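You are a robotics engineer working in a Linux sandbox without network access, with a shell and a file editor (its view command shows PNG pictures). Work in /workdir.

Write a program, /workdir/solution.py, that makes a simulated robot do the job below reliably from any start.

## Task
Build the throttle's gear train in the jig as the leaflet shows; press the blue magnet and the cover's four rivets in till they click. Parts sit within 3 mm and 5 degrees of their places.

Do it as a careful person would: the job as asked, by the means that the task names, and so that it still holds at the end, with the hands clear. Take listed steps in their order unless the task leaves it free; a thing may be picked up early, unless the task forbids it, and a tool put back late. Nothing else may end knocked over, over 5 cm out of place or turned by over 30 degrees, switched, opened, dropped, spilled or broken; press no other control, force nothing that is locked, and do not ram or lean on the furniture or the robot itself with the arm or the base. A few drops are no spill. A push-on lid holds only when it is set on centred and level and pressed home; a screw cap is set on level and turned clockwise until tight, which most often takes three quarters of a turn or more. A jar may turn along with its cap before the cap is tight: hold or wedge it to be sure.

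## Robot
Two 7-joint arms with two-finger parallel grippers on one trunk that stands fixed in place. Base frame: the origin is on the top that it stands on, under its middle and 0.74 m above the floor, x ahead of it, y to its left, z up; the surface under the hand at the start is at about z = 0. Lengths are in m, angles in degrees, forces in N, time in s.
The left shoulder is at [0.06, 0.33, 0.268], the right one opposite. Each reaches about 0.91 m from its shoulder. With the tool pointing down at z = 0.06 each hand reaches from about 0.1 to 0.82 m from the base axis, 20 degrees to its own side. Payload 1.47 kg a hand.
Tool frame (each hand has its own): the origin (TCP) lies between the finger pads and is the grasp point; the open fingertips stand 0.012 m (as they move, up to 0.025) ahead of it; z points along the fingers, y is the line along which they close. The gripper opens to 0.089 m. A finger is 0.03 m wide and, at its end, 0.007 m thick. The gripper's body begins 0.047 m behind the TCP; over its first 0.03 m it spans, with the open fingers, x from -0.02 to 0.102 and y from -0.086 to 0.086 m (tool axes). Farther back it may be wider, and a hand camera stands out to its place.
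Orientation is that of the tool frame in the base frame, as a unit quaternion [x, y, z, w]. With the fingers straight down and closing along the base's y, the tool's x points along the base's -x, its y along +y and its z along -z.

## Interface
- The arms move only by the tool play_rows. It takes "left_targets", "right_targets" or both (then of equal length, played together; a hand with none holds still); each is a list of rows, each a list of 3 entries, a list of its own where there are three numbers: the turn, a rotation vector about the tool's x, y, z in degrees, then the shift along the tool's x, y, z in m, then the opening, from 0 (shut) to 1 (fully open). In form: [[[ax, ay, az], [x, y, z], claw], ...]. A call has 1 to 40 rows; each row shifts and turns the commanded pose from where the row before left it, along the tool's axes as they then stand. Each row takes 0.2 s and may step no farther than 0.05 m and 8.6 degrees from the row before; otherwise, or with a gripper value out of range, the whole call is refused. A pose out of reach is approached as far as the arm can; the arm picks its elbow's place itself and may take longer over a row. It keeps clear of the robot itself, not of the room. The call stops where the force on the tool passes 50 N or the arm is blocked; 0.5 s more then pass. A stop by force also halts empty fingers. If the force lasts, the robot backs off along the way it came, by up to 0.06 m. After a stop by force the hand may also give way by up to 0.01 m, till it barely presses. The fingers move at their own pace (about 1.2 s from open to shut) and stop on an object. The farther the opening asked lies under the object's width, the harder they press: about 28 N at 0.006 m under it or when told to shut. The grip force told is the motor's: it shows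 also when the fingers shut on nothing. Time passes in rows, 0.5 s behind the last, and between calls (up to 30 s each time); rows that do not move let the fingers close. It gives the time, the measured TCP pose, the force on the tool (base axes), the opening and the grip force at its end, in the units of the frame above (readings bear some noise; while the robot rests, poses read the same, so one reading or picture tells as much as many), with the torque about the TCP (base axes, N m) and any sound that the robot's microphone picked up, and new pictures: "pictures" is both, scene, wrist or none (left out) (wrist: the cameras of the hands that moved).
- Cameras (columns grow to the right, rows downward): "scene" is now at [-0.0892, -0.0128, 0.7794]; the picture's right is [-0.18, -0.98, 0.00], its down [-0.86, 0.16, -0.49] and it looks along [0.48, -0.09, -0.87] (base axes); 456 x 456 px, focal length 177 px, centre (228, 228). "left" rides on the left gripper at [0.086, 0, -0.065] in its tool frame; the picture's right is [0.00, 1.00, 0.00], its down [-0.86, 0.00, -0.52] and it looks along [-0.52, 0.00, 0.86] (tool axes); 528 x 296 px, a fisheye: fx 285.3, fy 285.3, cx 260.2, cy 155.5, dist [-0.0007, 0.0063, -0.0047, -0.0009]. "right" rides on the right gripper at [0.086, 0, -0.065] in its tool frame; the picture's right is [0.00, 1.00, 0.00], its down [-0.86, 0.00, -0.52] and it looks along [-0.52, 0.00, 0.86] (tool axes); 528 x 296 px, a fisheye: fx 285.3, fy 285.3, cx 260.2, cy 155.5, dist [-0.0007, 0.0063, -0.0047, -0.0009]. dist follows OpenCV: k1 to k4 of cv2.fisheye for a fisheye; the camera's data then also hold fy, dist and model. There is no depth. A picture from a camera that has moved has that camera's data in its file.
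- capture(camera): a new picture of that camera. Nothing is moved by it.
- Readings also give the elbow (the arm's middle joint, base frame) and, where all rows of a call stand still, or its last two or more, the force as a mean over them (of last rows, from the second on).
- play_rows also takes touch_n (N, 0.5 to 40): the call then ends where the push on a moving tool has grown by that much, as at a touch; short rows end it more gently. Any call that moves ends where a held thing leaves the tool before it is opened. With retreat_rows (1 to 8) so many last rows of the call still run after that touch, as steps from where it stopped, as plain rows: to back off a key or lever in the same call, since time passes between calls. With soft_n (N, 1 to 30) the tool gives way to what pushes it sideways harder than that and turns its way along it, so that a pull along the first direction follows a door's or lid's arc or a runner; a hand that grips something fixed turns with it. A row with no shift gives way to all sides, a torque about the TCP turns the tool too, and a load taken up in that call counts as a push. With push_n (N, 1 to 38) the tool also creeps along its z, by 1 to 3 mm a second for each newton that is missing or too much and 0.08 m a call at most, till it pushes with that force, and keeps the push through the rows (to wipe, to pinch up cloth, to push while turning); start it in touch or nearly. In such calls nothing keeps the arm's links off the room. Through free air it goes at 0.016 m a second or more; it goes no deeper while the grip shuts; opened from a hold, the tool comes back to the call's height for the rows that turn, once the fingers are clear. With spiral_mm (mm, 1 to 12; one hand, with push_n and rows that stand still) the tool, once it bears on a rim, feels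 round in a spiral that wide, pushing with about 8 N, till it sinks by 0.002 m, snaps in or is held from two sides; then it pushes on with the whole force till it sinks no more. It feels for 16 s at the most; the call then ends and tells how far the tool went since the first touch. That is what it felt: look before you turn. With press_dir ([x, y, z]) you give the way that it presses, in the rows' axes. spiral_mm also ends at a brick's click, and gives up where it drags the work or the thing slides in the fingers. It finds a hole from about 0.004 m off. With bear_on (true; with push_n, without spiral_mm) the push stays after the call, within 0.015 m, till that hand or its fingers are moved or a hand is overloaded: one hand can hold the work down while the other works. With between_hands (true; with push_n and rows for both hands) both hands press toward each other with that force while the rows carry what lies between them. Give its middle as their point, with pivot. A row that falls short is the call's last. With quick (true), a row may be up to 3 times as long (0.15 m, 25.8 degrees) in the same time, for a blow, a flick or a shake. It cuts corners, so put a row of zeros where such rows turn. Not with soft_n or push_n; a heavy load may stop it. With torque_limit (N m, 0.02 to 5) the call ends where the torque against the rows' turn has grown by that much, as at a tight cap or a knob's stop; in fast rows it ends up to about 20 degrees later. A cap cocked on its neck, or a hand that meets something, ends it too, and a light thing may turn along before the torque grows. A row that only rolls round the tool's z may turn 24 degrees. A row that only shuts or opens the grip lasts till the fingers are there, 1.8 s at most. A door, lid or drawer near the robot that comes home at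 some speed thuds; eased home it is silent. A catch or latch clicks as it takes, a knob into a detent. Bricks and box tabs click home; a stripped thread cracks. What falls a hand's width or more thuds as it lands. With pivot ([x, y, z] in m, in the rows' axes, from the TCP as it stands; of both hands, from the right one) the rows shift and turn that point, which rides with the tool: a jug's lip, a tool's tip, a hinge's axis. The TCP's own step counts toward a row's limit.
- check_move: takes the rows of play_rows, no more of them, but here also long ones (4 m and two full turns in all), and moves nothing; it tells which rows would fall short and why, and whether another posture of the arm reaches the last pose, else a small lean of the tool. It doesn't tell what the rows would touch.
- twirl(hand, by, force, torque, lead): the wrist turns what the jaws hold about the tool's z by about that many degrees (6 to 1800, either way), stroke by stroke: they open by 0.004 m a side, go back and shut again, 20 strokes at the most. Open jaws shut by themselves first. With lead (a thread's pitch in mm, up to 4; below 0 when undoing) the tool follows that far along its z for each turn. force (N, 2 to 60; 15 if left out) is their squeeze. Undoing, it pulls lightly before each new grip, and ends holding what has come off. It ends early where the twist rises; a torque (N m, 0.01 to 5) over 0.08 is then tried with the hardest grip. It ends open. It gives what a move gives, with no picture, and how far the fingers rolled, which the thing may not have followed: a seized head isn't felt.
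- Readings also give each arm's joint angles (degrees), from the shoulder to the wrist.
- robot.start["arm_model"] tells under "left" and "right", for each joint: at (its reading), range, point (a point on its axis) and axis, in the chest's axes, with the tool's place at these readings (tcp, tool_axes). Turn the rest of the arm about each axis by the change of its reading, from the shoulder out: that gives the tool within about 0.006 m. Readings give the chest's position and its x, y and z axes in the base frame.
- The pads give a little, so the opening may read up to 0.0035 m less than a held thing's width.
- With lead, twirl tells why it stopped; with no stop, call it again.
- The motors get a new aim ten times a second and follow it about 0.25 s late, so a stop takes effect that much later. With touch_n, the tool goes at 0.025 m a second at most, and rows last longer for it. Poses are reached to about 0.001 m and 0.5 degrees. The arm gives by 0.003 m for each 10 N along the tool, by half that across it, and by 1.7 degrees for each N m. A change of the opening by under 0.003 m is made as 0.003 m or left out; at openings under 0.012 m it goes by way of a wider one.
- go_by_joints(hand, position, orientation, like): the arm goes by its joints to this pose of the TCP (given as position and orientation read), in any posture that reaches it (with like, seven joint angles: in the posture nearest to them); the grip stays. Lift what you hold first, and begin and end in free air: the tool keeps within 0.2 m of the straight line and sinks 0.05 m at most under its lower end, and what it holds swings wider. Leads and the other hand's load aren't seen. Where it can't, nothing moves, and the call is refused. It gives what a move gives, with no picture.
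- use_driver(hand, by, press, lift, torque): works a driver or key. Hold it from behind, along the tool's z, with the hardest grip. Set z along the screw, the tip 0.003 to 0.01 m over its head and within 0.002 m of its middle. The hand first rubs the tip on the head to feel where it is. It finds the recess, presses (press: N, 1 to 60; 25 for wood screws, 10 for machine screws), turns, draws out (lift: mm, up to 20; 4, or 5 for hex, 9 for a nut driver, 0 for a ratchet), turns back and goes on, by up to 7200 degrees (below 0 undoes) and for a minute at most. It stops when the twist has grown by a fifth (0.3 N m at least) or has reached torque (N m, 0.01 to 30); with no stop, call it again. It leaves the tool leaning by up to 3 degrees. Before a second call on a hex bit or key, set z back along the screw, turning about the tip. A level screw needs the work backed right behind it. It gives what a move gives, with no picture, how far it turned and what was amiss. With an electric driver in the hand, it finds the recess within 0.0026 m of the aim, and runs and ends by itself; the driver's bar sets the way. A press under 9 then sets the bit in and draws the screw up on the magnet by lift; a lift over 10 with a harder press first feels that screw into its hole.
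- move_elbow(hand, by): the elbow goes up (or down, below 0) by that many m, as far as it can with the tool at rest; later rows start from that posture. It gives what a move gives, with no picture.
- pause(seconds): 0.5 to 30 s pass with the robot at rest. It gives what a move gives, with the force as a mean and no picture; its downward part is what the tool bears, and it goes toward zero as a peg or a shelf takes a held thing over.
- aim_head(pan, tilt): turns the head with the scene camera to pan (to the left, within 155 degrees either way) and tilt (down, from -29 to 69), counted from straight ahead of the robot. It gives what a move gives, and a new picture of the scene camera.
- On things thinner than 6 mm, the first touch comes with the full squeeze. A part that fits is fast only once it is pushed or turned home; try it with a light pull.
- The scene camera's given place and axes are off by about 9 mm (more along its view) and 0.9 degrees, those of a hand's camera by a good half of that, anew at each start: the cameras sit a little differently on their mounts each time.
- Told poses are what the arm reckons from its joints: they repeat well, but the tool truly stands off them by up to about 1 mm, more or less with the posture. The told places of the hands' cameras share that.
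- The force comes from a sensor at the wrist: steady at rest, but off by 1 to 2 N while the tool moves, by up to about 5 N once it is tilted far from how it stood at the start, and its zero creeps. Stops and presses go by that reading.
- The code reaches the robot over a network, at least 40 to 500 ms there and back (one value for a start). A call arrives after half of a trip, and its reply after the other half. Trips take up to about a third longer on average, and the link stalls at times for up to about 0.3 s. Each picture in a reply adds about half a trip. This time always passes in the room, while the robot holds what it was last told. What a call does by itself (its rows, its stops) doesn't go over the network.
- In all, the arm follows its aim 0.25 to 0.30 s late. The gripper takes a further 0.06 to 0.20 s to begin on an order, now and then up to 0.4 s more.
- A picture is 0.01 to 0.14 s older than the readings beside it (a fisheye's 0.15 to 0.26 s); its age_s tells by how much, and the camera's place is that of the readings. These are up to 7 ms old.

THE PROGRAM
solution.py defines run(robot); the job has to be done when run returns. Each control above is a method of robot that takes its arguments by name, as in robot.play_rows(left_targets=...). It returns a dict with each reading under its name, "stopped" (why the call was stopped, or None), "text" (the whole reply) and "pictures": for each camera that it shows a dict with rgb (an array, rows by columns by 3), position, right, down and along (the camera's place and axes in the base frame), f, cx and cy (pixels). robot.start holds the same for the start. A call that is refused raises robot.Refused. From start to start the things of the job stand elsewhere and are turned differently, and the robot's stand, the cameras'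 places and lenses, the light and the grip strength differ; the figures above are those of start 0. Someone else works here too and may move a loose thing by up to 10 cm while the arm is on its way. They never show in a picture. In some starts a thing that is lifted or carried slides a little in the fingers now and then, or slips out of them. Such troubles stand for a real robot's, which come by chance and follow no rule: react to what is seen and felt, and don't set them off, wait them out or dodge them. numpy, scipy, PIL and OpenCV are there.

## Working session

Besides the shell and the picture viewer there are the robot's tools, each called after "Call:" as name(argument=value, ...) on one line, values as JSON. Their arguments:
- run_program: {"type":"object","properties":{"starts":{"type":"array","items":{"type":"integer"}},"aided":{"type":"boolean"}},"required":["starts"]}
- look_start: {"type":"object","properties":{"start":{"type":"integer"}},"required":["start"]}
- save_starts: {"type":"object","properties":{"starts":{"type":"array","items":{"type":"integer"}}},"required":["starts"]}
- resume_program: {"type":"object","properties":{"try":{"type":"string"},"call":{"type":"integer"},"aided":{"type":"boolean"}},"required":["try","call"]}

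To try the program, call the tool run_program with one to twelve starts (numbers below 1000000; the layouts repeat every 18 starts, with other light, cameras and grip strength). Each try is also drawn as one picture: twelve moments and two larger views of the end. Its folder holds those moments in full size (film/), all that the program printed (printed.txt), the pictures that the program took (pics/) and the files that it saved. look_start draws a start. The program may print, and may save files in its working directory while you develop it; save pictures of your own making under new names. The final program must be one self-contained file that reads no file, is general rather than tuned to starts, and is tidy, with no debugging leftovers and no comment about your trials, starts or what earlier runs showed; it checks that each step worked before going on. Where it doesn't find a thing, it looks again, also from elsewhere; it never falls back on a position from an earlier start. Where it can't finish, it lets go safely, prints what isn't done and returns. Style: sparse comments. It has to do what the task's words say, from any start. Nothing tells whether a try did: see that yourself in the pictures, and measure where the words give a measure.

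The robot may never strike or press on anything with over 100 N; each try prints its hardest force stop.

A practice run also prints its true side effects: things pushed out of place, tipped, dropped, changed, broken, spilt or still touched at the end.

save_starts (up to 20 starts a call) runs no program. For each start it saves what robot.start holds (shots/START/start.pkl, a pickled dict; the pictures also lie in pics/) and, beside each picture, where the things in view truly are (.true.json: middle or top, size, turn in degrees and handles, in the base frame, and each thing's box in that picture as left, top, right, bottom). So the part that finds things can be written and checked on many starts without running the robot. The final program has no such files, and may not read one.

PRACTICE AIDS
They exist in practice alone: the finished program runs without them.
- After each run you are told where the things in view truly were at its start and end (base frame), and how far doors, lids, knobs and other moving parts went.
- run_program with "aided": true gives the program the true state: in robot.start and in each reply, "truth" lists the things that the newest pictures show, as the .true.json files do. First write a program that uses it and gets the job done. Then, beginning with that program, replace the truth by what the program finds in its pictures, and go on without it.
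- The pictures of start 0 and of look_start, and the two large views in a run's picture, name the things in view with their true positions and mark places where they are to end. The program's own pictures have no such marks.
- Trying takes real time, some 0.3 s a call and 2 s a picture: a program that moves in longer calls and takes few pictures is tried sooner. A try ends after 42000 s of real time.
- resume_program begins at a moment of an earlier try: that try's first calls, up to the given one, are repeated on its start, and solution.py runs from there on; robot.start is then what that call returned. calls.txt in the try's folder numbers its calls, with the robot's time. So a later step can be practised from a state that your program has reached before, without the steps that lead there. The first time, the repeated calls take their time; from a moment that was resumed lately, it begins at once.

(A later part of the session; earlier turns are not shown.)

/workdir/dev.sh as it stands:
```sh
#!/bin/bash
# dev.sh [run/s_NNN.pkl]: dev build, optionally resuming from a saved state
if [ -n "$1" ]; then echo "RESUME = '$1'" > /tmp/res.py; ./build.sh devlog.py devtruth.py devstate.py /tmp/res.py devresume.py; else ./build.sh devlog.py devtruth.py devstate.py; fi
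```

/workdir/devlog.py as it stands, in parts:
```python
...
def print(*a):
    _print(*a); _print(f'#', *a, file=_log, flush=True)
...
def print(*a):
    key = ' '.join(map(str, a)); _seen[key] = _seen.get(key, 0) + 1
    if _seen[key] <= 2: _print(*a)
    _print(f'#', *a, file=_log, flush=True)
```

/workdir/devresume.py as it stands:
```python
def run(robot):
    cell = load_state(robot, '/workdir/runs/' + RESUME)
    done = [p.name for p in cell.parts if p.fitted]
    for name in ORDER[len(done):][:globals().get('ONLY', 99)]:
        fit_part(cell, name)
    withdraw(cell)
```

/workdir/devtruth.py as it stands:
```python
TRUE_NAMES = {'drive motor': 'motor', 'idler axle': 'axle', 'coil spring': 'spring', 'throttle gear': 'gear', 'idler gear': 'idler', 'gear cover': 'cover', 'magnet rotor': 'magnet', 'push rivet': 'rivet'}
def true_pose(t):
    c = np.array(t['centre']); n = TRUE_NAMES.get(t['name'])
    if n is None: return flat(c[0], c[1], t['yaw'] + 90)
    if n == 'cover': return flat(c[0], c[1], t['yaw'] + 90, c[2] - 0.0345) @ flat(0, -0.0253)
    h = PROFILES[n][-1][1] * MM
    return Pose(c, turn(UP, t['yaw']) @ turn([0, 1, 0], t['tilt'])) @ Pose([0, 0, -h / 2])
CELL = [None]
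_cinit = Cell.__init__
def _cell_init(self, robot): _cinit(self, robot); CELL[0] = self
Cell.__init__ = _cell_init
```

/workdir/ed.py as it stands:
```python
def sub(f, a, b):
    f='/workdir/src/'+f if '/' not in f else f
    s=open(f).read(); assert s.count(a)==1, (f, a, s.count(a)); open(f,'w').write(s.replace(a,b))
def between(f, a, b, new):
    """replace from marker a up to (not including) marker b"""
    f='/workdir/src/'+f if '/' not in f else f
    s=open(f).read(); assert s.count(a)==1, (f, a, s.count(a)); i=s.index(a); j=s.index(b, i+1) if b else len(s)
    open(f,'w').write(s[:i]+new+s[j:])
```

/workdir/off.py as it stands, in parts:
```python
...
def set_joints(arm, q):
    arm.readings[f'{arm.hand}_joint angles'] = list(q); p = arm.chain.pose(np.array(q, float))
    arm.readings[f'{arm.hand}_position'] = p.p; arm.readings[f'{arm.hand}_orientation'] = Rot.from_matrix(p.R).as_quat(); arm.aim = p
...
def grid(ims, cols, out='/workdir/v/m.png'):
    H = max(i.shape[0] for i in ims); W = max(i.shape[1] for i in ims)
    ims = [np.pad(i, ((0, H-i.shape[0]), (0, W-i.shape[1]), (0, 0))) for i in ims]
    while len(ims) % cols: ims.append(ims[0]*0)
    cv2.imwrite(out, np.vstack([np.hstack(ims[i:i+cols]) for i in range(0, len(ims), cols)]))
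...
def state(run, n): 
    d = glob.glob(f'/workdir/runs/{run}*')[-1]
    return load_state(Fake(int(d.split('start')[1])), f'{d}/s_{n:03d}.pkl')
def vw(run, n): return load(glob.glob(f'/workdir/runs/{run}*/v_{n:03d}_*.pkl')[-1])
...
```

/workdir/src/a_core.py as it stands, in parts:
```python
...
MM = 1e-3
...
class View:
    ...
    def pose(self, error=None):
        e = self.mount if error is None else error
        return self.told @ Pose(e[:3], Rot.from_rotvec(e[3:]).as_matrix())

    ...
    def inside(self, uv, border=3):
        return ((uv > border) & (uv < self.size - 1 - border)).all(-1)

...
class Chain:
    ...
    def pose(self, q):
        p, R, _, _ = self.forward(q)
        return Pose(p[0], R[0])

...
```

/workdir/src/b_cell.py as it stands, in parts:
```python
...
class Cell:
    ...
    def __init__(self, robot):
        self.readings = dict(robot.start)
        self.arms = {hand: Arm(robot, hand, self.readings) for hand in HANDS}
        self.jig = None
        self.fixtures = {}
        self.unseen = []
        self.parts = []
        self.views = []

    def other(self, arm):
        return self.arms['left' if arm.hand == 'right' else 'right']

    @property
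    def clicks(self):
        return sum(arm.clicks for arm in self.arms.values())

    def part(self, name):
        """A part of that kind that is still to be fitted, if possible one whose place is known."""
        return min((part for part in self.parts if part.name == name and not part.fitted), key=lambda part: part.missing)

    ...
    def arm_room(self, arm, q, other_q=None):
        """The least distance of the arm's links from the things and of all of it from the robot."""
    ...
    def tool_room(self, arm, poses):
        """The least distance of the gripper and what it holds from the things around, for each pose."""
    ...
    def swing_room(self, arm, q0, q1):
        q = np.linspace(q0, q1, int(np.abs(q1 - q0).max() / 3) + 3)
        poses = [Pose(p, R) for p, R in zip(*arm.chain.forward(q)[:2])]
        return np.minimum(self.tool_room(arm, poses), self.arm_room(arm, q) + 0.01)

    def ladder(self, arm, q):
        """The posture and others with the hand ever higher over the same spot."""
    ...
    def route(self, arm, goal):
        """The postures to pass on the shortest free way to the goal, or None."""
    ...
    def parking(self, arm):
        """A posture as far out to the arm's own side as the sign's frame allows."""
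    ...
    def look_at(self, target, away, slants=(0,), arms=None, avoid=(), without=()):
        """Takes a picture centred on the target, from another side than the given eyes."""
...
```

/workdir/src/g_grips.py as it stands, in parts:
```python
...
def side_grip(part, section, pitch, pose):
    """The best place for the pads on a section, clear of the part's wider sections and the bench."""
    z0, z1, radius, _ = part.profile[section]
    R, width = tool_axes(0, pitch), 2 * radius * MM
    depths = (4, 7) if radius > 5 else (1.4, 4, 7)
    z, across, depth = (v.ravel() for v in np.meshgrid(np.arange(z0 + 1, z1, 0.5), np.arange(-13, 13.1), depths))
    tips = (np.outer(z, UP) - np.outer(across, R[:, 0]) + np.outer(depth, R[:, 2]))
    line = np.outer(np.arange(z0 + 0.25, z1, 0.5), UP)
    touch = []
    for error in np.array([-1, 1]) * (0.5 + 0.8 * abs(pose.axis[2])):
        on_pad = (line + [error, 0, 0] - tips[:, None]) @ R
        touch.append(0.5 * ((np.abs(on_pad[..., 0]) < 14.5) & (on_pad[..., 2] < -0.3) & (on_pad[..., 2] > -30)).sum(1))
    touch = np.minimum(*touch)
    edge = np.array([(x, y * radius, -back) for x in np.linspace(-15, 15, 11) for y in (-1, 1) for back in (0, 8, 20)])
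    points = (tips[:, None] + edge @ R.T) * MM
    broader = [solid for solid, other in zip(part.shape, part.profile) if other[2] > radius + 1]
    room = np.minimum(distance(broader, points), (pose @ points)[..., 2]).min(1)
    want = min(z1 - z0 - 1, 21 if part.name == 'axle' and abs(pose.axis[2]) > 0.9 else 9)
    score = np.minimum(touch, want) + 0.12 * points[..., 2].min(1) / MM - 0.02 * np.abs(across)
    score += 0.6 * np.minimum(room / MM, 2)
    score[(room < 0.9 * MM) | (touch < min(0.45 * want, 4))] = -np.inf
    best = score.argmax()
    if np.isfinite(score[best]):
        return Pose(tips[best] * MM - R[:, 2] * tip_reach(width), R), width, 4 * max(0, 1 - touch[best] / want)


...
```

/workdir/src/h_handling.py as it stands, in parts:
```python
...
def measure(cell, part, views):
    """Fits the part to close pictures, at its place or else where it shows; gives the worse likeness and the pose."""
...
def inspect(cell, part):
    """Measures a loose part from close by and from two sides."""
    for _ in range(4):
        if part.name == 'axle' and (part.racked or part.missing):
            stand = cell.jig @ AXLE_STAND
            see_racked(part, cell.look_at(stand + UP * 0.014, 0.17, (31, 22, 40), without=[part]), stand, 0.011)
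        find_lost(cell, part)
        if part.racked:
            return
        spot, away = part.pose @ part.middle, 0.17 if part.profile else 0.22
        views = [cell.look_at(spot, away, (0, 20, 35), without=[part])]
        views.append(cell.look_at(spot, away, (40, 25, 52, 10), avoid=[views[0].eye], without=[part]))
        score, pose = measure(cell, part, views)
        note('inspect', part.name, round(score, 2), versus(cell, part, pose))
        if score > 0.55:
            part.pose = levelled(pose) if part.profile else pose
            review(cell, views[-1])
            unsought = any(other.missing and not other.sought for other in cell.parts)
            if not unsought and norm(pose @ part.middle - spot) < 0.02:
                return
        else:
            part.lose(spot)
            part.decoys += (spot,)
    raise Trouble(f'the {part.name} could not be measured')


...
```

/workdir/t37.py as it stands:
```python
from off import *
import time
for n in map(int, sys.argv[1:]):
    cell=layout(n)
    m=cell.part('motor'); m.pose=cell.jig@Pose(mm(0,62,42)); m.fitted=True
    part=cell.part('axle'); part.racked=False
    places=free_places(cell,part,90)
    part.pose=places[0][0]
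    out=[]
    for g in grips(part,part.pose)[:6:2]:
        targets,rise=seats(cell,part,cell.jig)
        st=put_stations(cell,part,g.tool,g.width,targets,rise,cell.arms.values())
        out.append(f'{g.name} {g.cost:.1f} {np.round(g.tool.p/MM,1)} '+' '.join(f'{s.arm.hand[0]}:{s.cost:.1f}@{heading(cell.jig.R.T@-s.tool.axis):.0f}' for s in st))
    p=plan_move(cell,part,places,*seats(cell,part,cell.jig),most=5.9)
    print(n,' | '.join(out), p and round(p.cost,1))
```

Call:
resume_program(try="032_start30", call=126, aided=true)

```text
start 30: the program ran to its end; ended at 346 s after 39 calls; force stops 0; side effects: none; picture: runs/035_start30/film.png
truly, at the start (base frame, m): drive motor middle [0.35, -0.152, 0.032], turned 138.0 degrees; idler axle middle [0.3, 0.295, 0.029], turned -90.0 degrees; coil spring middle [0.358, -0.036, 0.006], turned 168.0 degrees; throttle gear middle [0.058, 0.136, 0.008], turned -122.0 degrees; idler gear middle [0.225, 0.314, 0.014], turned 103.0 degrees; gear cover middle [0.347, -0.341, 0.035], turned 51.0 degrees; magnet rotor middle [0.047, -0.094, 0.007], turned -140.0 degrees; push rivet middle [0.179, -0.119, 0.007], turned 42.0 degrees; push rivet middle [0.128, -0.242, 0.007], turned -30.0 degrees; push rivet middle [0.282, -0.177, 0.007], turned 47.0 degrees; push rivet middle [0.415, -0.21, 0.007], turned 53.0 degrees; gear train leaflet middle [0.54, 0.074, 0.133], turned -79.0 degrees
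truly, at the end (base frame, m): drive motor middle [0.26, 0.009, 0.074], turned -141.0 degrees; idler axle middle [0.26, -0.017, 0.095], turned -151.0 degrees; coil spring middle [0.358, -0.036, 0.006], turned 168.0 degrees; throttle gear middle [0.058, 0.136, 0.008], turned -122.0 degrees; idler gear middle [0.225, 0.314, 0.014], turned 103.0 degrees; gear cover middle [0.347, -0.341, 0.035], turned 51.0 degrees; magnet rotor middle [0.047, -0.094, 0.007], turned -140.0 degrees; push rivet middle [0.179, -0.119, 0.007], turned 42.0 degrees; push rivet middle [0.128, -0.242, 0.007], turned -30.0 degrees; push rivet middle [0.282, -0.177, 0.007], turned 47.0 degrees; push rivet middle [0.415, -0.21, 0.007], turned 53.0 degrees; gear train leaflet middle [0.54, 0.074, 0.133], turned -79.0 degrees
```

```bash
cd /workdir && cut -c1-230 runs/035_start30/log.txt | grep -v "look<look" | head -70
```

```text
127 t258.1 c1 r3 l swing_to<follow<travel<look_at   p [270.1, 137.7, 82.3] F [-0.2, 0.1, 0.2] w 0.0 g 22.3 J[ 46 -22   2 167 -17  34  92] 
129 t262.5 c1 r8 l swing_to<follow<travel<look_at   p [282.2, 130.5, 82.8] F [-0.3, 0.1, -0.1] w 0.0 g 23.1 J[ 48 -13  -2 157 -10  43 -37] 
# inspect axle 0.96 err [1.3 0.9 0. ] tilt 90/90 yaw -49/-139.0
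# plan right 13.231829818179289
131 t265.8 c3 r13 r grip<take<run<<module> 1  p [194.8, -564.0, 347.5] F [0.0, -0.2, 0.0] w 18.0 g 0.0  
132 t267.9 c3 r15 l swing_to<follow<park<travel   p [371.4, 386.0, 213.8] F [-0.3, -0.1, 0.1] w 0.0 g 22.7 J[ -6 -27  -2 144  -5  66 -18] 
133 t270.1 c3 r17 l swing_to<follow<park<travel   p [194.9, 563.5, 347.6] F [0.1, 0.0, 0.0] w 0.0 g 22.8 J[-58 -40  -1 132  -1  89   1] 
134 t272.7 c3 r19 r swing_to<follow<travel<take   p [477.2, -363.8, 222.4] F [0.0, 0.0, 0.1] w 18.0 g 0.1 J[-20  -6  22 124 -15  67 -24] 
135 t274.5 c3 r21 r swing_to<follow<travel<take   p [300.3, 123.7, 71.4] F [-0.9, -0.1, 0.1] w 18.0 g 0.1 J[ 20  29  45 117 -28  46 -50] 
# hover axle 0.93 1.0 [-0.01 -0.73  0.  ] err [1.3 0.2 0. ] tilt 90/90 yaw -49/-139.0 True
137 t276.9 c3 r23 r line<settle<take<run 1  p [302.1, 123.6, 61.2] F [-0.1, -0.1, 0.2] w 18.0 g 0.0  
138 t279.5 c3 r26 r line<take<run<<module> 9 {'touch_n': 6} p [302.5, 124.0, 28.2] F [0.0, -0.1, 0.3] w 18.0 g 0.0  
139 t280.5 c3 r26 r line<settle<take<run 1  p [302.2, 123.9, 28.1] F [0.0, -0.1, 0.1] w 18.0 g 0.0  
140 t282.6 c3 r28 r line<take<run<<module> 7 {'touch_n': 3} p [302.4, 123.8, 24.4] F [0.0, -0.2, 0.7] w 18.0 g 0.8  stopped in row 6 (right hand): TOUCH
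141 t284.2 c3 r30 r grip<take<run<<module> 1  p [302.4, 123.8, 24.3] F [0.1, -0.1, 0.2] w 6.1 g 26.9  
# gripped v_142_see_gripped axle 0.84 0.74 [-1.1 -0.  -0. ] TRUE [ 0.8  0.  -0. ] tilt 90/90
143 t287.4 c3 r34 r line<lift<take<run 9 {'touch_n': 10} p [301.4, 123.5, 69.4] F [-0.2, -0.1, -0.1] w 6.1 g 26.9  
144 t296.1 c3 r43 r run<<module><_run_code<_run_module_as_main  {'seconds': 8} p [301.5, 123.6, 69.6] F [0.0, 0.0, 0.0] w 6.1 g 27.0  
# hold 0.0061 [1.  0.1 0.3] tilt 90/90
146 t305.3 c3 r52 r run<<module><_run_code<_run_module_as_main  {'seconds': 8} p [301.5, 123.6, 69.6] F [0.0, 0.0, 0.0] w 5.5 g 27.5  
# hold 0.0055 [1.  0.1 0.3] tilt 90/90
148 t314.6 c3 r62 r run<<module><_run_code<_run_module_as_main  {'seconds': 8} p [301.5, 123.6, 69.6] F [0.0, 0.0, 0.0] w 5.5 g 27.2  
# hold 0.0055 [1.  0.1 0.3] tilt 90/90
150 t317.6 c4 r66 r swing_to<follow<travel<carry   p [301.9, 123.8, 289.5] F [0.0, -0.3, -0.1] w 5.5 g 26.8 J[ 20  10  46  98  -7  75 -64] 
151 t320.5 c4 r69 r swing_to<follow<travel<carry   p [265.2, 3.7, 206.2] F [-0.2, 0.0, -0.2] w 5.5 g 27.2 J[ 66  63   1  51 -19 154 -16] 
152 t321.7 c4 r70 r swing_to<follow<travel<carry   p [266.3, 4.5, 151.3] F [-0.1, 0.3, 0.1] w 5.5 g 27.1 J[ 66  69   1  50 -17 150 -14] 
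# held v_153_insert axle 0.56 0.08 [-4.  0. -0.] 0.55 TRUE [ 0.6 -0.5  1.1] tilt 0/0
154 t323.1 c4 r73 r line<settle<insert<run 1  p [265.9, 3.7, 148.6] F [-0.2, 0.1, 0.0] w 5.5 g 27.1  
155 t327.9 c4 r77 r line<insert<run<<module> 21 {'touch_n': 4} p [265.9, 4.0, 123.8] F [0.0, 0.1, 0.6] w 5.5 g 26.7  stopped in row 20 (right hand): TOUCH
# down axle [0.4 0.2 0.1]
# in TRUE [ 0.1 -0.2  0.5] tilt 0/0
157 t330.2 c4 r81 r grip<let_go<insert<run 1  p [265.9, 4.0, 123.7] F [0.0, 0.1, 0.1] w 12.8 g 0.0  
158 t332.8 c4 r83 r line<lift<insert<run 9 {'touch_n': 10} p [266.1, 3.7, 168.9] F [-0.2, 0.0, -0.4] w 12.8 g 0.2  
# seated axle 0.56 0.07 [([0.0, 35.8, 95.0], 0, -151.0)]
160 t334.9 c4 r85 r grip<press<run<<module> 1  p [266.1, 3.6, 168.7] F [-0.2, 0.0, -0.4] w 0.0 g 22.9  
161 t337.8 c4 r88 r swing_to<follow<travel<press   p [260.3, -17.0, 183.2] F [0.1, -0.1, 0.0] w 0.0 g 22.6 J[ 57 -16   0 141   0  55  57] 
162 t339.6 c4 r90 r line<press<run<<module> 5 {'touch_n': 4} p [260.7, -17.0, 161.1] F [0.1, 0.0, 0.2] w 0.0 g 22.8  
163 t343.8 c4 r94 r line<press<run<<module> 16 {'touch_n': 4} p [260.8, -15.8, 141.4] F [0.0, -0.2, 0.8] w 0.0 g 22.0  stopped in row 16 (right hand): TOUCH
# press touch axle [ 0.8  1.  -1. ]
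# press end [ 0.8  1.  -1. ] [-0.1 -0.2  0.6] 0
164 t345.6 c4 r96 r line<press<run<<module> 5  p [259.3, -17.3, 183.7] F [0.1, -0.1, 0.0] w 0.0 g 22.3  
# pressed [([0.0, 35.8, 95.0], 0, -151.0)]
```

```bash
cd /workdir && python3 - <<'E'
from ed import *
sub('g_grips.py',"""        touch.append(0.5 * ((np.abs(on_pad[..., 0]) < 14.5) & (on_pad[..., 2] < -0.3) & (on_pad[..., 2] > -30)).sum(1))
""","""        inside = (np.abs(on_pad[..., 0]) < 14.5) & (on_pad[..., 2] < -brim) & (on_pad[..., 2] > -30)
        touch.append(0.5 * inside.sum(1))
""")
sub('g_grips.py',"    depths = (4, 7) if radius > 5 else (1.4, 4, 7)\n","    depths, brim = ((4, 7), 0.3) if radius > 5 else ((1.4, 4, 7), 0.8)\n")
E
python3 t37.py 0 9; grep -A12 "^263 " runs/034_start30/log.txt | cut -c1-200
cat > t38.py <<'E'
from off import *
cell=state('034_start30',266)
L,R=cell.arms['left'],cell.arms['right']
set_joints(R,cell.parking(R)); set_joints(L,[75,-20,1,166,26,59,-153])
print([(p.name,None if p.pose is None else np.round(p.pose.p/MM)) for p in cell.parts])
for q in cell.ladder(L,L.joints):
    print(np.round(q), cell.tool_room(L,[L.chain.pose(q)]), cell.arm_room(L,q)*1e3, np.round(cell.swing_room(L,L.joints,q)*1e3,1))
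print(cell.route(L,cell.parking(L)))
E
python3 t38.py
```

```text
0 (6, 6) 4.4 [23.4  0.  51.5] r:6.8@-45 l:6.9@60 12.5
9 (6, 6) 4.4 [23.4  0.  51.5] r:6.2@-45 l:6.3@45 12.6
263 t536.6 c45 r206 l swing_to<follow<travel<look_at   p [33.6, 136.3, 73.3] F [0.0, 0.0, -0.4] w 0.0 g 22.7 J[  75  -20    1  166   26   59 -153] 
264 t536.6 c45 r207 l look<look<look_at<inspect   p [33.6, 136.3, 73.3] F [0.0, 0.0, -0.4] w 0.0 g None  taken
# looking: no free way for the arm
# looking: no free way for the arm
# looking: no free way for the arm
# axle: no place to look from
# STATE 264 axle
265 t548.9 c56 r225 l swing_to<follow<travel<look_at   p [33.6, 136.3, 73.4] F [-0.3, -0.1, -0.5] w 0.0 g 23.4 J[  74  -20    1  166   26   59 -153] 
266 t548.9 c56 r226 l look<look<look_at<inspect   p [33.6, 136.3, 73.4] F [-0.3, -0.1, -0.5] w 0.0 g None  taken
# looking: no free way for the arm
# looking: no free way for the arm
# looking: no free way for the arm
# axle: no place to look from
[('cover', array([ 364., -320.,   -0.])), ('gear', array([ 59., 137.,   0.])), ('idler', array([227., 315.,   0.])), ('magnet', array([ 47., -94.,   0.])), ('spring', array([359., -36.,   0.])), ('motor', array([260.,   9.,  43.])), ('axle', array([-24., 156.,   3.])), ('rivet', array([ 292., -167.,    7.])), ('rivet', array([ 142., -248.,    7.])), ('rivet', array([ 191., -110.,    7.])), ('rivet', array([ 423., -200.,    7.]))]
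[  75.  -20.    1.  166.   26.   59. -153.] [0.02] [49.01] [17.3 17.3 17.3]
[  74.  -25.    1.  165.   24.   65. -151.] [0.02] [50.] [17.3 17.  16.9 17.  17.3]
[  73.  -30.    1.  163.   23.   72. -148.] [0.02] [50.] [17.3 16.2 15.5 15.3 15.5 16.2 17.3]
[  72.  -35.    1.  159.   22.   79. -146.] [0.02] [50.] [17.3 15.1 13.5 12.5 12.2 12.6 13.5 15.1 17.3]
[  71.  -39.    1.  153.   21.   89. -143.] [0.02] [50.] [17.3 13.9 11.   8.8  7.3  6.3  6.   6.4  7.3  8.9 11.1 13.9 17.3]
[  70.  -40.    1.  141.   21.  102. -139.] [0.02] [50.] [17.3 11.6  6.6  2.4 -1.  -3.5 -5.3 -6.4 -6.7 -6.3 -5.2 -3.3 -0.8  2.6  6.7 11.6 17.3]
[array([-59.98, -40.47,   0.  , 131.75,  -0.  ,  88.72,  -0.  ])]
```

```bash
cd /workdir && python3 - <<'E'
from ed import *
sub('h_handling.py',"""        views = [cell.look_at(spot, away, (0, 20, 35), without=[part])]
        views.append(cell.look_at(spot, away, (40, 25, 52, 10), avoid=[views[0].eye], without=[part]))
        score, pose = measure(cell, part, views)
""","""        views = []
        for slants in ((0, 20, 35), (40, 25, 52, 10)):
            try:
                views.append(cell.look_at(spot, away, slants, avoid=[view.eye for view in views], without=[part]))
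            except Trouble as trouble:
                print(f'{part.name}: {trouble}')
        score, pose = measure(cell, part, views) if views else (0, part.pose)
""")
E
./dev.sh
```

```text
(no output)
```

Call:
run_program(starts=[46,48,49,51,52,53], aided=true)

```text
start 46: the program ran to its end; ended at 805 s after 478 calls; force stops 0; side effects: none; picture: runs/036_start46/film.png
truly, at the start (base frame, m): drive motor middle [0.286, 0.098, 0.032], turned -94.0 degrees; idler axle middle [0.145, 0.138, 0.029], turned -45.0 degrees; coil spring middle [0.398, -0.025, 0.006], turned -32.0 degrees; throttle gear middle [0.177, 0.303, 0.008], turned -136.0 degrees; idler gear middle [0.109, -0.004, 0.014], turned 8.0 degrees; gear cover middle [0.54, -0.205, 0.035], turned 133.0 degrees; magnet rotor middle [0.235, 0.012, 0.007], turned 13.0 degrees; push rivet middle [0.168, -0.138, 0.007], turned -152.0 degrees; push rivet middle [0.458, -0.041, 0.007], turned -93.0 degrees; push rivet middle [0.375, -0.479, 0.007], turned -16.0 degrees; push rivet middle [0.461, -0.15, 0.007], turned 35.0 degrees; gear train leaflet middle [0.593, 0.045, 0.133], turned -48.0 degrees
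truly, at the end (base frame, m): gear cover middle [0.344, -0.119, 0.113], turned -45.0 degrees; push rivet middle [0.349, -0.062, 0.102], turned 66.0 degrees; push rivet middle [0.4, -0.1, 0.102], turned 88.0 degrees; push rivet middle [0.288, -0.123, 0.102], turned -178.0 degrees; push rivet middle [0.326, -0.173, 0.102], turned -81.0 degrees
The gear train is built; the magnet and all four rivets clicked.

start 48: the program ran to its end; ended at 1060 s after 535 calls; force stops 0; side effects: none; picture: runs/036_start48/film.png
truly, at the start (base frame, m): drive motor middle [0.35, -0.152, 0.032], turned 138.0 degrees; idler axle middle [0.3, 0.295, 0.029], turned -90.0 degrees; coil spring middle [0.358, -0.036, 0.006], turned 168.0 degrees; throttle gear middle [0.058, 0.136, 0.008], turned -122.0 degrees; idler gear middle [0.225, 0.314, 0.014], turned 103.0 degrees; gear cover middle [0.347, -0.341, 0.035], turned 51.0 degrees; magnet rotor middle [0.047, -0.094, 0.007], turned -140.0 degrees; push rivet middle [0.179, -0.119, 0.007], turned 42.0 degrees; push rivet middle [0.128, -0.242, 0.007], turned -30.0 degrees; push rivet middle [0.282, -0.177, 0.007], turned 47.0 degrees; push rivet middle [0.415, -0.21, 0.007], turned 53.0 degrees; gear train leaflet middle [0.54, 0.074, 0.133], turned -79.0 degrees
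truly, at the end (base frame, m): gear cover middle [0.26, -0.027, 0.113], turned -90.0 degrees; push rivet middle [0.303, 0.009, 0.102], turned -44.0 degrees; push rivet middle [0.217, 0.009, 0.102], turned -135.0 degrees; push rivet middle [0.312, -0.053, 0.102], turned -1.0 degrees; push rivet middle [0.208, -0.053, 0.102], turned 121.0 degrees
rivet: no free way for the arm
The gear train is built; the magnet and all four rivets clicked.

start 49: the program ran to its end; ended at 388 s after 198 calls; force stops 0; side effects: gear idler is still touched; picture: runs/036_start49/film.png
truly, at the start (base frame, m): drive motor middle [0.467, 0.273, 0.032], turned 16.0 degrees; idler axle middle [0.4, 0.345, 0.029], turned -90.0 degrees; coil spring middle [0.206, 0.163, 0.006], turned -76.0 degrees; throttle gear middle [0.301, 0.267, 0.008], turned -63.0 degrees; idler gear middle [0.312, 0.252, 0.02], turned 122.0 degrees; gear cover middle [0.448, -0.122, 0.035], turned 20.0 degrees; magnet rotor middle [0.165, -0.053, 0.007], turned -86.0 degrees; push rivet middle [0.277, 0.046, 0.007], turned -128.0 degrees; push rivet middle [0.259, -0.383, 0.007], turned -31.0 degrees; push rivet middle [0.387, -0.297, 0.007], turned 11.0 degrees; push rivet middle [0.501, -0.248, 0.007], turned 110.0 degrees; gear train leaflet middle [0.662, 0.115, 0.133], turned -86.0 degrees
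truly, at the end (base frame, m): drive motor middle [0.36, 0.059, 0.074], turned -65.0 degrees; idler axle middle [0.36, 0.033, 0.095], turned -149.0 degrees; coil spring middle [0.36, -0.004, 0.084], turned -134.0 degrees; throttle gear middle [0.301, 0.267, 0.008], turned -63.0 degrees; idler gear middle [0.189, -0.554, 0.33], turned 145.0 degrees; gear cover middle [0.448, -0.122, 0.035], turned 20.0 degrees; magnet rotor middle [0.165, -0.053, 0.007], turned -86.0 degrees; push rivet middle [0.277, 0.046, 0.007], turned -128.0 degrees; push rivet middle [0.259, -0.383, 0.007], turned -31.0 degrees; push rivet middle [0.387, -0.297, 0.007], turned 11.0 degrees; push rivet middle [0.501, -0.248, 0.007], turned 110.0 degrees
gear: no free way for the arm
gear: the idler cannot be put down in this grip
gear: the idler cannot be put down in this grip
Stopped, as the gear could not be fitted. Not fitted: gear, magnet, idler, cover, rivet, rivet, rivet, rivet.
withdrawing: the idler cannot be put down in this grip
withdrawing: the idler cannot be put down in this grip

start 51: the program ran to its end; ended at 1046 s after 522 calls; force stops 0; side effects: none; picture: runs/036_start51/film.png
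truly, at the start (base frame, m): drive motor middle [0.302, 0.261, 0.032], turned -78.0 degrees; idler axle middle [0.4, 0.445, 0.029], turned -90.0 degrees; coil spring middle [0.273, 0.133, 0.006], turned 162.0 degrees; throttle gear middle [0.475, 0.37, 0.008], turned -9.0 degrees; idler gear middle [0.507, 0.199, 0.014], turned -57.0 degrees; gear cover middle [0.448, -0.201, 0.035], turned 58.0 degrees; magnet rotor middle [0.265, 0.076, 0.007], turned 35.0 degrees; push rivet middle [0.452, -0.051, 0.007], turned 104.0 degrees; push rivet middle [0.188, -0.023, 0.007], turned 66.0 degrees; push rivet middle [0.236, 0.231, 0.007], turned -25.0 degrees; push rivet middle [0.181, 0.185, 0.007], turned -54.0 degrees; gear train leaflet middle [0.656, 0.133, 0.133], turned -89.0 degrees
truly, at the end (base frame, m): gear cover middle [0.36, 0.122, 0.113], turned -90.0 degrees; push rivet middle [0.308, 0.097, 0.102], turned 166.0 degrees; push rivet middle [0.317, 0.159, 0.102], turned -132.0 degrees; push rivet middle [0.403, 0.159, 0.102], turned 1.0 degrees; push rivet middle [0.412, 0.097, 0.102], turned -42.0 degrees
rivet: no free way for the arm
rivet: no free way for the arm
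The gear train is built; the magnet and all four rivets clicked.

start 52: the program ran to its end; ended at 948 s after 491 calls; force stops 0; side effects: none; picture: runs/036_start52/film.png
truly, at the start (base frame, m): drive motor middle [0.158, 0.219, 0.032], turned 10.0 degrees; idler axle middle [0.4, 0.345, 0.029], turned -90.0 degrees; coil spring middle [0.524, 0.17, 0.006], turned -48.0 degrees; throttle gear middle [0.317, 0.232, 0.008], turned -44.0 degrees; idler gear middle [0.285, -0.013, 0.014], turned -86.0 degrees; gear cover middle [0.456, -0.134, 0.035], turned -147.0 degrees; magnet rotor middle [0.227, -0.232, 0.007], turned -5.0 degrees; push rivet middle [0.518, 0.088, 0.007], turned 143.0 degrees; push rivet middle [0.498, 0.005, 0.007], turned -169.0 degrees; push rivet middle [0.144, -0.101, 0.007], turned -100.0 degrees; push rivet middle [0.226, 0.019, 0.007], turned -6.0 degrees; gear train leaflet middle [0.676, -0.059, 0.133], turned -93.0 degrees
truly, at the end (base frame, m): gear cover middle [0.36, 0.023, 0.113], turned -90.0 degrees; push rivet middle [0.308, -0.003, 0.102], turned 146.0 degrees; push rivet middle [0.317, 0.059, 0.102], turned -128.0 degrees; push rivet middle [0.412, -0.003, 0.102], turned -22.0 degrees; push rivet middle [0.403, 0.059, 0.102], turned -31.0 degrees
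The gear train is built; the magnet and all four rivets clicked.

start 53: the program ran to its end; ended at 1200 s after 590 calls; force stops 0; side effects: none; picture: runs/036_start53/film.png
truly, at the start (base frame, m): drive motor middle [0.143, 0.185, 0.032], turned 35.0 degrees; idler axle middle [0.3, 0.445, 0.029], turned -90.0 degrees; coil spring middle [0.106, -0.025, 0.006], turned -157.0 degrees; throttle gear middle [0.167, 0.404, 0.008], turned -85.0 degrees; idler gear middle [0.348, 0.381, 0.014], turned -111.0 degrees; gear cover middle [0.409, -0.176, 0.035], turned -44.0 degrees; magnet rotor middle [0.086, 0.057, 0.007], turned -34.0 degrees; push rivet middle [0.072, 0.162, 0.007], turned -12.0 degrees; push rivet middle [0.278, -0.172, 0.007], turned 18.0 degrees; push rivet middle [0.137, 0.028, 0.007], turned 58.0 degrees; push rivet middle [0.333, -0.041, 0.007], turned 173.0 degrees; gear train leaflet middle [0.544, 0.152, 0.133], turned -87.0 degrees
truly, at the end (base frame, m): gear cover middle [0.26, 0.123, 0.113], turned -90.0 degrees; push rivet middle [0.217, 0.159, 0.102], turned -135.0 degrees; push rivet middle [0.208, 0.097, 0.102], turned 16.0 degrees; push rivet middle [0.303, 0.159, 0.102], turned -1.0 degrees; push rivet middle [0.312, 0.097, 0.102], turned -58.0 degrees
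rivet: no free way for the arm
rivet: no free way for the arm
rivet: the rivet is no longer where it was
looking: no free way for the arm
The gear train is built; the magnet and all four rivets clicked.
```

```bash
cd /workdir && python3 sm.py 036 | cut -c1-170
```

```text
== 036_start46
23 # level left 0.2 True
45 # level right -0.0 True
92 # racked 0.5 -0.37 err [-2.8 -0.3 -0. ] tilt 0/0 yaw 0/-45.0
103 # held v_103_insert axle 0.88 0.17 [-0.  0. -0.] 0.73 TRUE [ 2.4 -0.4 -0.8] tilt 0/0
153 # hover gear 0.93 1.0 [-4.   0.3  0. ] err [-4.5 -0.9  0. ] tilt 0/0 yaw 8/-136.0 False
157 # gripped v_157_see_gripped gear 0.82 0.95 [-17.   0.  17.] TRUE [ 0.3 -0.5 -0.3] tilt 0/0
161 # held v_161_insert gear 0.59 0.9 [-4.  0. -4.] 0.13 TRUE [-1.1 -0.6  0.8] tilt 0/0
360 # relay rivet right (14, 8) 9.6 48 [0.32 0.07 0.01] 90
420 # relay rivet right (14, 6) 6.1 48 [ 0.52 -0.17  0.01] 90
473 # The gear train is built; the magnet and all four rivets clicked.
474 # aslant [-39. -22.   0.]
   end 477
== 036_start48
21 # level left -0.4 True
44 # level right -0.9 True
204 # held v_204_insert magnet 0.86 0.69 [-2.   0.   3.4] 0.95 TRUE [ 1.2 -0.5  1.7] tilt 0/0
239 # gripped v_239_see_gripped idler 0.91 0.77 [-4.1  0.   2.3] TRUE [-0.9  0.1 -0.1] tilt 1/0
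296 # relay rivet left (14, 5) 8.3 48 [0.2  0.16 0.01] 90
362 # relay rivet left (14, 6) 9.4 48 [0.2  0.15 0.01] 90
366 # rivet: no free way for the arm
372 # relay rivet left (14, 6) 11.2 48 [0.2  0.15 0.01] 90
428 # relay rivet left (28, 7) 17.1 48 [ 0.5  -0.23  0.01] 90
440 # aslant [45.  0.  0.]
532 # The gear train is built; the magnet and all four rivets clicked.
   end 534
== 036_start49
21 # level left -0.1 True
44 # level right -0.2 True
150 # inspect gear 0.91 err [ 3.435e+02 -1.000e-01  9.990e+01] tilt 172/0 yaw -174/-63.0
157 # inspect gear 0.92 err [-3.7  0.6  0. ] tilt 0/0 yaw 8/-63.0
166 # inspect idler 0.98 err [-0.9 -3.2 -4.8] tilt 147/0 yaw -81/122.0
166 # relay idler right (40, 8) 31.0 48 [ 0.17 -0.15  0.01] 60
172 # hover idler 0.69 0.02 [ 2.48 14.89  0.  ] err [ 1.6 11.7 -4.8] tilt 147/0 yaw -81/122.0 False
176 # gripped v_176_see_gripped idler 0.85 0.06 [-32.2  -0.   16.5] TRUE [-5.1  0.2 -2.8] tilt 0/147
176 # aslant [45.  0.  0.]
178 # gear: no free way for the arm
179 # gear: the idler cannot be put down in this grip
     (x13)
191 # Stopped, as the gear could not be fitted. Not fitted: gear, magnet, idler, cover, rivet, rivet, rivet, rivet.
192 # withdrawing: the idler cannot be put down in this grip
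   end 197
== 036_start51
23 # level left -0.3 True
26 # OTHER POSTURE [ 42.   6.   0. 111.  35.  61. -95.] [ 32.   6.  10. 111.  34.  60. -95.]
46 # level right 0.3 True
286 # relay rivet left (14, 8) 7.6 48 [ 0.47 -0.16  0.01] 90
345 # relay rivet right (14, 8) 8.6 48 [ 0.47 -0.16  0.01] 90
346 # rivet: no free way for the arm
351 # relay rivet right (14, 8) 10.5 48 [ 0.47 -0.16  0.01] 90
352 # rivet: no free way for the arm
357 # relay rivet right (14, 8) 12.5 48 [ 0.47 -0.16  0.01] 90
358 # rivet: no free way for the arm
363 # relay rivet right (6, 6) 13.2 48 [ 0.47 -0.16  0.01] 90
365 # rivet: no free way for the arm
370 # relay rivet right (26, 6) 13.8 48 [ 0.47 -0.16  0.01] 90
444 # held v_444_insert rivet 0.84 0.69 [-1.5  0.  -1.5] 0.01 TRUE [ 0.9  0.8 -3.9] tilt 1/0
452 # in TRUE [ 1.5  0.5 -2.7] tilt 1/1
469 # relay rivet left (14, 6) 6.5 48 [ 0.47 -0.04  0.01] 90
521 # The gear train is built; the magnet and all four rivets clicked.
   end 522
== 036_start52
21 # level left -0.6 True
44 # level right 0.2 True
70 # relay motor left (29, 2) 2.5 48 [0.51 0.27 0.  ] 0
151 # hover spring 0.93 1.0 [-0.14 -0.23 -0.  ] err [ 0.5 -2.6  0. ] tilt 0/0 yaw -8/-48.0 True
181 # hover gear 0.98 1.0 [-0.15 -0.38 -0.  ] err [ 0.8 -2.6  0. ] tilt 0/0 yaw 0/-44.0 True
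185 # gripped v_185_see_gripped gear 0.89 0.67 [-1.2 -0.   0. ] TRUE [-2.7  0.3 -0. ] tilt 0/0
189 # held v_189_insert gear 0.93 0.67 [-0.   0.   0.3] 0.73 TRUE [-2.5 -1.2  0.2] tilt 0/0
242 # relay idler right (14, 4) 11.1 48 [0.48 0.18 0.  ] 0
254 # aslant [-45.   0.   0.]
488 # The gear train is built; the magnet and all four rivets clicked.
   end 490
== 036_start53
25 # level left -0.4 True
50 # level right -0.0 True
74 # relay motor left (29, 2) 3.2 48 [0.39 0.03 0.  ] 0
137 # held v_137_insert axle 0.15 0.01 [ 0.   0.  10.2] 0.73 TRUE [-0.8  1.1  0.6] tilt 0/0
191 # gripped v_191_see_gripped gear 0.9 0.91 [-4.3 -0.   2.5] TRUE [-0.1  0.2  0.1] tilt 0/0
315 # relay rivet right (14, 6) 6.0 48 [ 0.5  -0.14  0.01] 90
338 # rivet: no free way for the arm
     (x3)
391 # relay rivet left (14, 7) 8.9 48 [ 0.29 -0.1   0.01] 90
406 # held v_406_lay rivet 0.94 0.7 [-0.7 -0.   2.5] 0.8 TRUE [ 1.6 -0.7  0.4] tilt 90/90
446 # relay rivet left (14, 6) 6.6 48 [ 0.5  -0.14  0.01] 90
449 # hover rivet 0.0 1.0 [0. 0. 0.] err [20.2 62.3 -0. ] tilt 90/90 yaw -162/109.0 True
449 # rivet: the rivet is no longer where it was
455 # relay rivet right (14, 7) 6.7 48 [ 0.5  -0.14  0.01] 90
477 # rivet: no free way for the arm
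     (x3)
522 # looking: no free way for the arm
531 # relay rivet left (6, 6) 16.0 48 [ 0.52 -0.14  0.01] 90
541 # gripped v_541_see_gripped rivet 0.98 0.11 [ 3. -0. -0.] TRUE [ 0.7 -0.9 -0.1] tilt 90/90
546 # held v_546_lay rivet 0.8 0.12 [-0.   0.  -1.7] 0.66 TRUE [-3.7 -0.1 -0.7] tilt 91/90
586 # The gear train is built; the magnet and all four rivets clicked.
   end 587
```

```bash
cd /workdir && sed -n '/STATE 14[0-9] gear/,/^18[0-3] /p' runs/036_start49/log.txt | cut -c1-190; cat t33.py
```

```text
# STATE 146 gear
147 t256.9 c38 r234 l swing_to<follow<travel<look_at   p [564.9, 274.1, 209.0] F [0.1, 0.4, -0.4] w 25.2 g 0.1 J[  7  -6  -2 137  32  24 -53] 
148 t256.9 c38 r235 l look<look<look_at<inspect   p [564.9, 274.1, 209.0] F [0.1, 0.4, -0.4] w 25.2 g None  taken
149 t260.1 c39 r236 l swing_to<follow<travel<look_at   p [599.1, 224.8, 214.0] F [-0.5, 0.2, -1.7] w 25.2 g 0.1 J[ 17  21   2  93 -21  74 -64] 
150 t260.1 c39 r237 l look<look<look_at<inspect   p [599.1, 224.8, 214.0] F [-0.5, 0.2, -1.7] w 25.2 g None  taken
# inspect gear 0.91 err [ 3.435e+02 -1.000e-01  9.990e+01] tilt 172/0 yaw -174/-63.0
151 t264.8 c40 r241 l swing_to<follow<travel<look_at   p [577.9, 267.1, 244.5] F [0.6, 1.4, -2.5] w 25.2 g 0.0 J[ 15  -4   4 149  41 -25 -27] 
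152 t266.1 c40 r242 l swing_to<follow<travel<look_at   p [578.2, 267.6, 154.4] F [0.4, 1.1, -2.5] w 25.2 g 0.1 J[ 12  14   3 152  19 -42  -7] 
153 t266.1 c40 r242 l look<look<look_at<inspect   p [578.2, 267.6, 154.4] F [0.4, 1.1, -2.5] w 25.2 g None  taken
154 t269.8 c42 r246 l swing_to<follow<travel<look_at   p [577.5, 267.7, 373.9] F [0.7, 1.5, -2.8] w 25.2 g 0.1 J[-22 -24  31 142  20   4  -6] 
155 t272.8 c42 r247 l swing_to<follow<travel<look_at   p [644.7, 394.3, 318.3] F [-0.3, -0.3, 0.4] w 25.2 g 0.1 J[ -30   45    0   62   66  113 -116] 
156 t273.9 c42 r248 l swing_to<follow<travel<look_at   p [644.6, 394.4, 178.5] F [-0.8, -0.7, 0.1] w 25.2 g 0.0 J[ -29   54    0   67   62  106 -129] 
157 t273.9 c42 r249 l look<look<look_at<inspect   p [644.6, 394.4, 178.5] F [-0.8, -0.7, 0.1] w 25.2 g None  taken
# inspect gear 0.92 err [-3.7  0.6  0. ] tilt 0/0 yaw 8/-63.0
158 t276.3 c43 r251 l swing_to<follow<travel<look_at   p [643.5, 393.9, 398.9] F [-0.9, -0.7, 0.8] w 25.2 g 0.1 J[ -31   44    2   53   69  116 -106] 
159 t281.6 c43 r254 l swing_to<follow<travel<look_at   p [297.0, 254.0, 87.5] F [-0.3, 0.0, -0.6] w 25.2 g 0.1 J[ 24 -27   0 168 -14  45 125] 
160 t281.6 c43 r255 l look<look<look_at<inspect   p [297.0, 254.0, 87.5] F [-0.3, 0.0, -0.6] w 25.2 g None  taken
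161 t284.7 c44 r256 l swing_to<follow<travel<look_at   p [312.7, 294.0, 82.6] F [-0.8, -0.9, 0.5] w 25.2 g 0.0 J[ -4 -18   0 161  22  51  39] 
162 t284.7 c44 r257 l look<look<look_at<inspect   p [312.7, 294.0, 82.6] F [-0.8, -0.9, 0.5] w 25.2 g None  taken
# inspect gear 0.97 err [-1.   1.4  0. ] tilt 0/0 yaw -3/-63.0
163 t287.4 c44 r259 l swing_to<follow<travel<look_at   p [305.1, 239.1, 99.2] F [-0.7, 0.0, -0.9] w 25.2 g 0.0 J[ 26 -30   1 169 -15  42  99] 
164 t287.4 c44 r259 l look<look<look_at<inspect   p [305.1, 239.1, 99.2] F [-0.7, 0.0, -0.9] w 25.2 g None  taken
165 t291.4 c45 r262 l swing_to<follow<travel<look_at   p [319.9, 238.4, 99.1] F [-0.4, -0.1, -0.3] w 25.2 g 0.1 J[ 24 -20  -1 159  -8  48 -32] 
166 t291.4 c45 r262 l look<look<look_at<inspect   p [319.9, 238.4, 99.1] F [-0.4, -0.1, -0.3] w 25.2 g None  taken
# inspect idler 0.98 err [-0.9 -3.2 -4.8] tilt 147/0 yaw -81/122.0
# relay idler right (40, 8) 31.0 48 [ 0.17 -0.15  0.01] 60
167 t323.1 c77 r309 r grip<take<lay_anew<fetch 1  p [195.2, -563.9, 348.3] F [-0.3, 0.5, -0.2] w 51.7 g 0.0  
168 t325.6 c77 r311 l swing_to<follow<park<travel   p [194.7, 564.1, 347.8] F [-0.2, -0.3, -0.3] w 25.2 g 0.0 J[-58 -40  -2 132  -1  89   1] 
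169 t328.7 c78 r312 r swing_to<follow<travel<take   p [535.0, -262.1, 269.5] F [0.6, 0.7, 0.1] w 51.7 g 0.1 J[  1  -7   1 121  18  57  57] 
170 t331.5 c78 r313 r swing_to<follow<travel<take   p [314.0, 232.9, 99.7] F [0.5, 0.2, -0.3] w 51.7 g 0.2 J[ 61  26   3 112  36  24 114] 
171 t332.4 c78 r314 r swing_to<follow<travel<take   p [313.6, 233.1, 75.0] F [0.9, 0.1, -0.1] w 51.7 g 0.1 J[ 60  29   5 112  38  21 111] 
172 t332.4 c78 r314 r look<look<take<lay_anew   p [313.6, 233.1, 75.0] F [0.9, 0.1, -0.1] w 51.7 g None  taken
# hover idler 0.69 0.02 [ 2.48 14.89  0.  ] err [ 1.6 11.7 -4.8] tilt 147/0 yaw -81/122.0 False
173 t333.6 c78 r315 r line<settle<take<lay_anew 1  p [314.1, 233.6, 66.1] F [0.4, 0.3, -0.1] w 51.7 g 0.0  
174 t336.9 c78 r316 r line<take<lay_anew<fetch 9 {'touch_n': 6} p [313.1, 233.1, 30.3] F [0.5, 0.2, 0.1] w 51.7 g 0.0  
175 t338.1 c78 r317 r grip<take<lay_anew<fetch 1  p [313.1, 233.1, 30.4] F [0.4, 0.3, 0.4] w 40.9 g 22.5  
176 t338.1 c78 r318 r look<look<see_gripped<take   p [313.1, 233.1, 30.4] F [0.4, 0.3, 0.4] w 40.9 g None  taken
# gripped v_176_see_gripped idler 0.85 0.06 [-32.2  -0.   16.5] TRUE [-5.1  0.2 -2.8] tilt 0/147
# aslant [45.  0.  0.]
177 t339.6 c78 r319 r line<lift<take<lay_anew 3 {'touch_n': 10} p [313.7, 233.7, 40.7] F [0.5, 0.5, 0.0] w 40.9 g 22.0  
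178 t342.6 c78 r321 r line<lift<take<lay_anew 12 {'touch_n': 10} p [358.9, 232.9, 75.3] F [0.4, 0.2, -0.3] w 40.9 g 22.4  
# gear: no free way for the arm
179 t350.0 c83 r333 r line<lift<recover<fit_part 9 {'touch_n': 10} p [358.2, 234.1, 120.3] F [0.8, 0.2, -0.5] w 40.9 g 22.9  
# gear: the idler cannot be put down in this grip
180 t352.5 c83 r335 r line<lift<recover<fit_part 9 {'touch_n': 10} p [358.3, 234.6, 164.8] F [0.4, 0.3, -0.3] w 40.9 g 22.3  
from off import *
ims=[]
for a in sys.argv[2:]:
    run,k=a.split(':'); v=vw(run,int(k)); name=sys.argv[1]
    T=[t for t in v.truth or [] if TRUE_NAMES.get(t['name'])==name]; t=min(T,key=lambda t:norm(np.array(t['centre'])-v.tool.p)); c=np.array(t['centre']); half=0.04/norm(c-v.eye)*285
    p=make(name); P=true_pose(t)
    ims.append(zoom(v,c,half,200/half,[P@p.outline()],label=a))
    ims.append(zoom(v,c,half,200/half,[P@p.outline()],rgb=(np.dstack([shades(v)[p.colours[0]]]*3)*255).astype(np.uint8)))
grid(ims,4)
```

```bash
cd /workdir && python3 t33.py idler 036_start49:160 036_start49:162 036_start49:164 036_start49:166 && cp v/m.png v/m1.png && python3 - <<'E'
from off import *
ims=[vw('036_start49',k).rgb[::-1,::-1,::-1].copy() for k in (148,150,153,157)]
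grid(ims,2)
E
```

```text
(no output)
```

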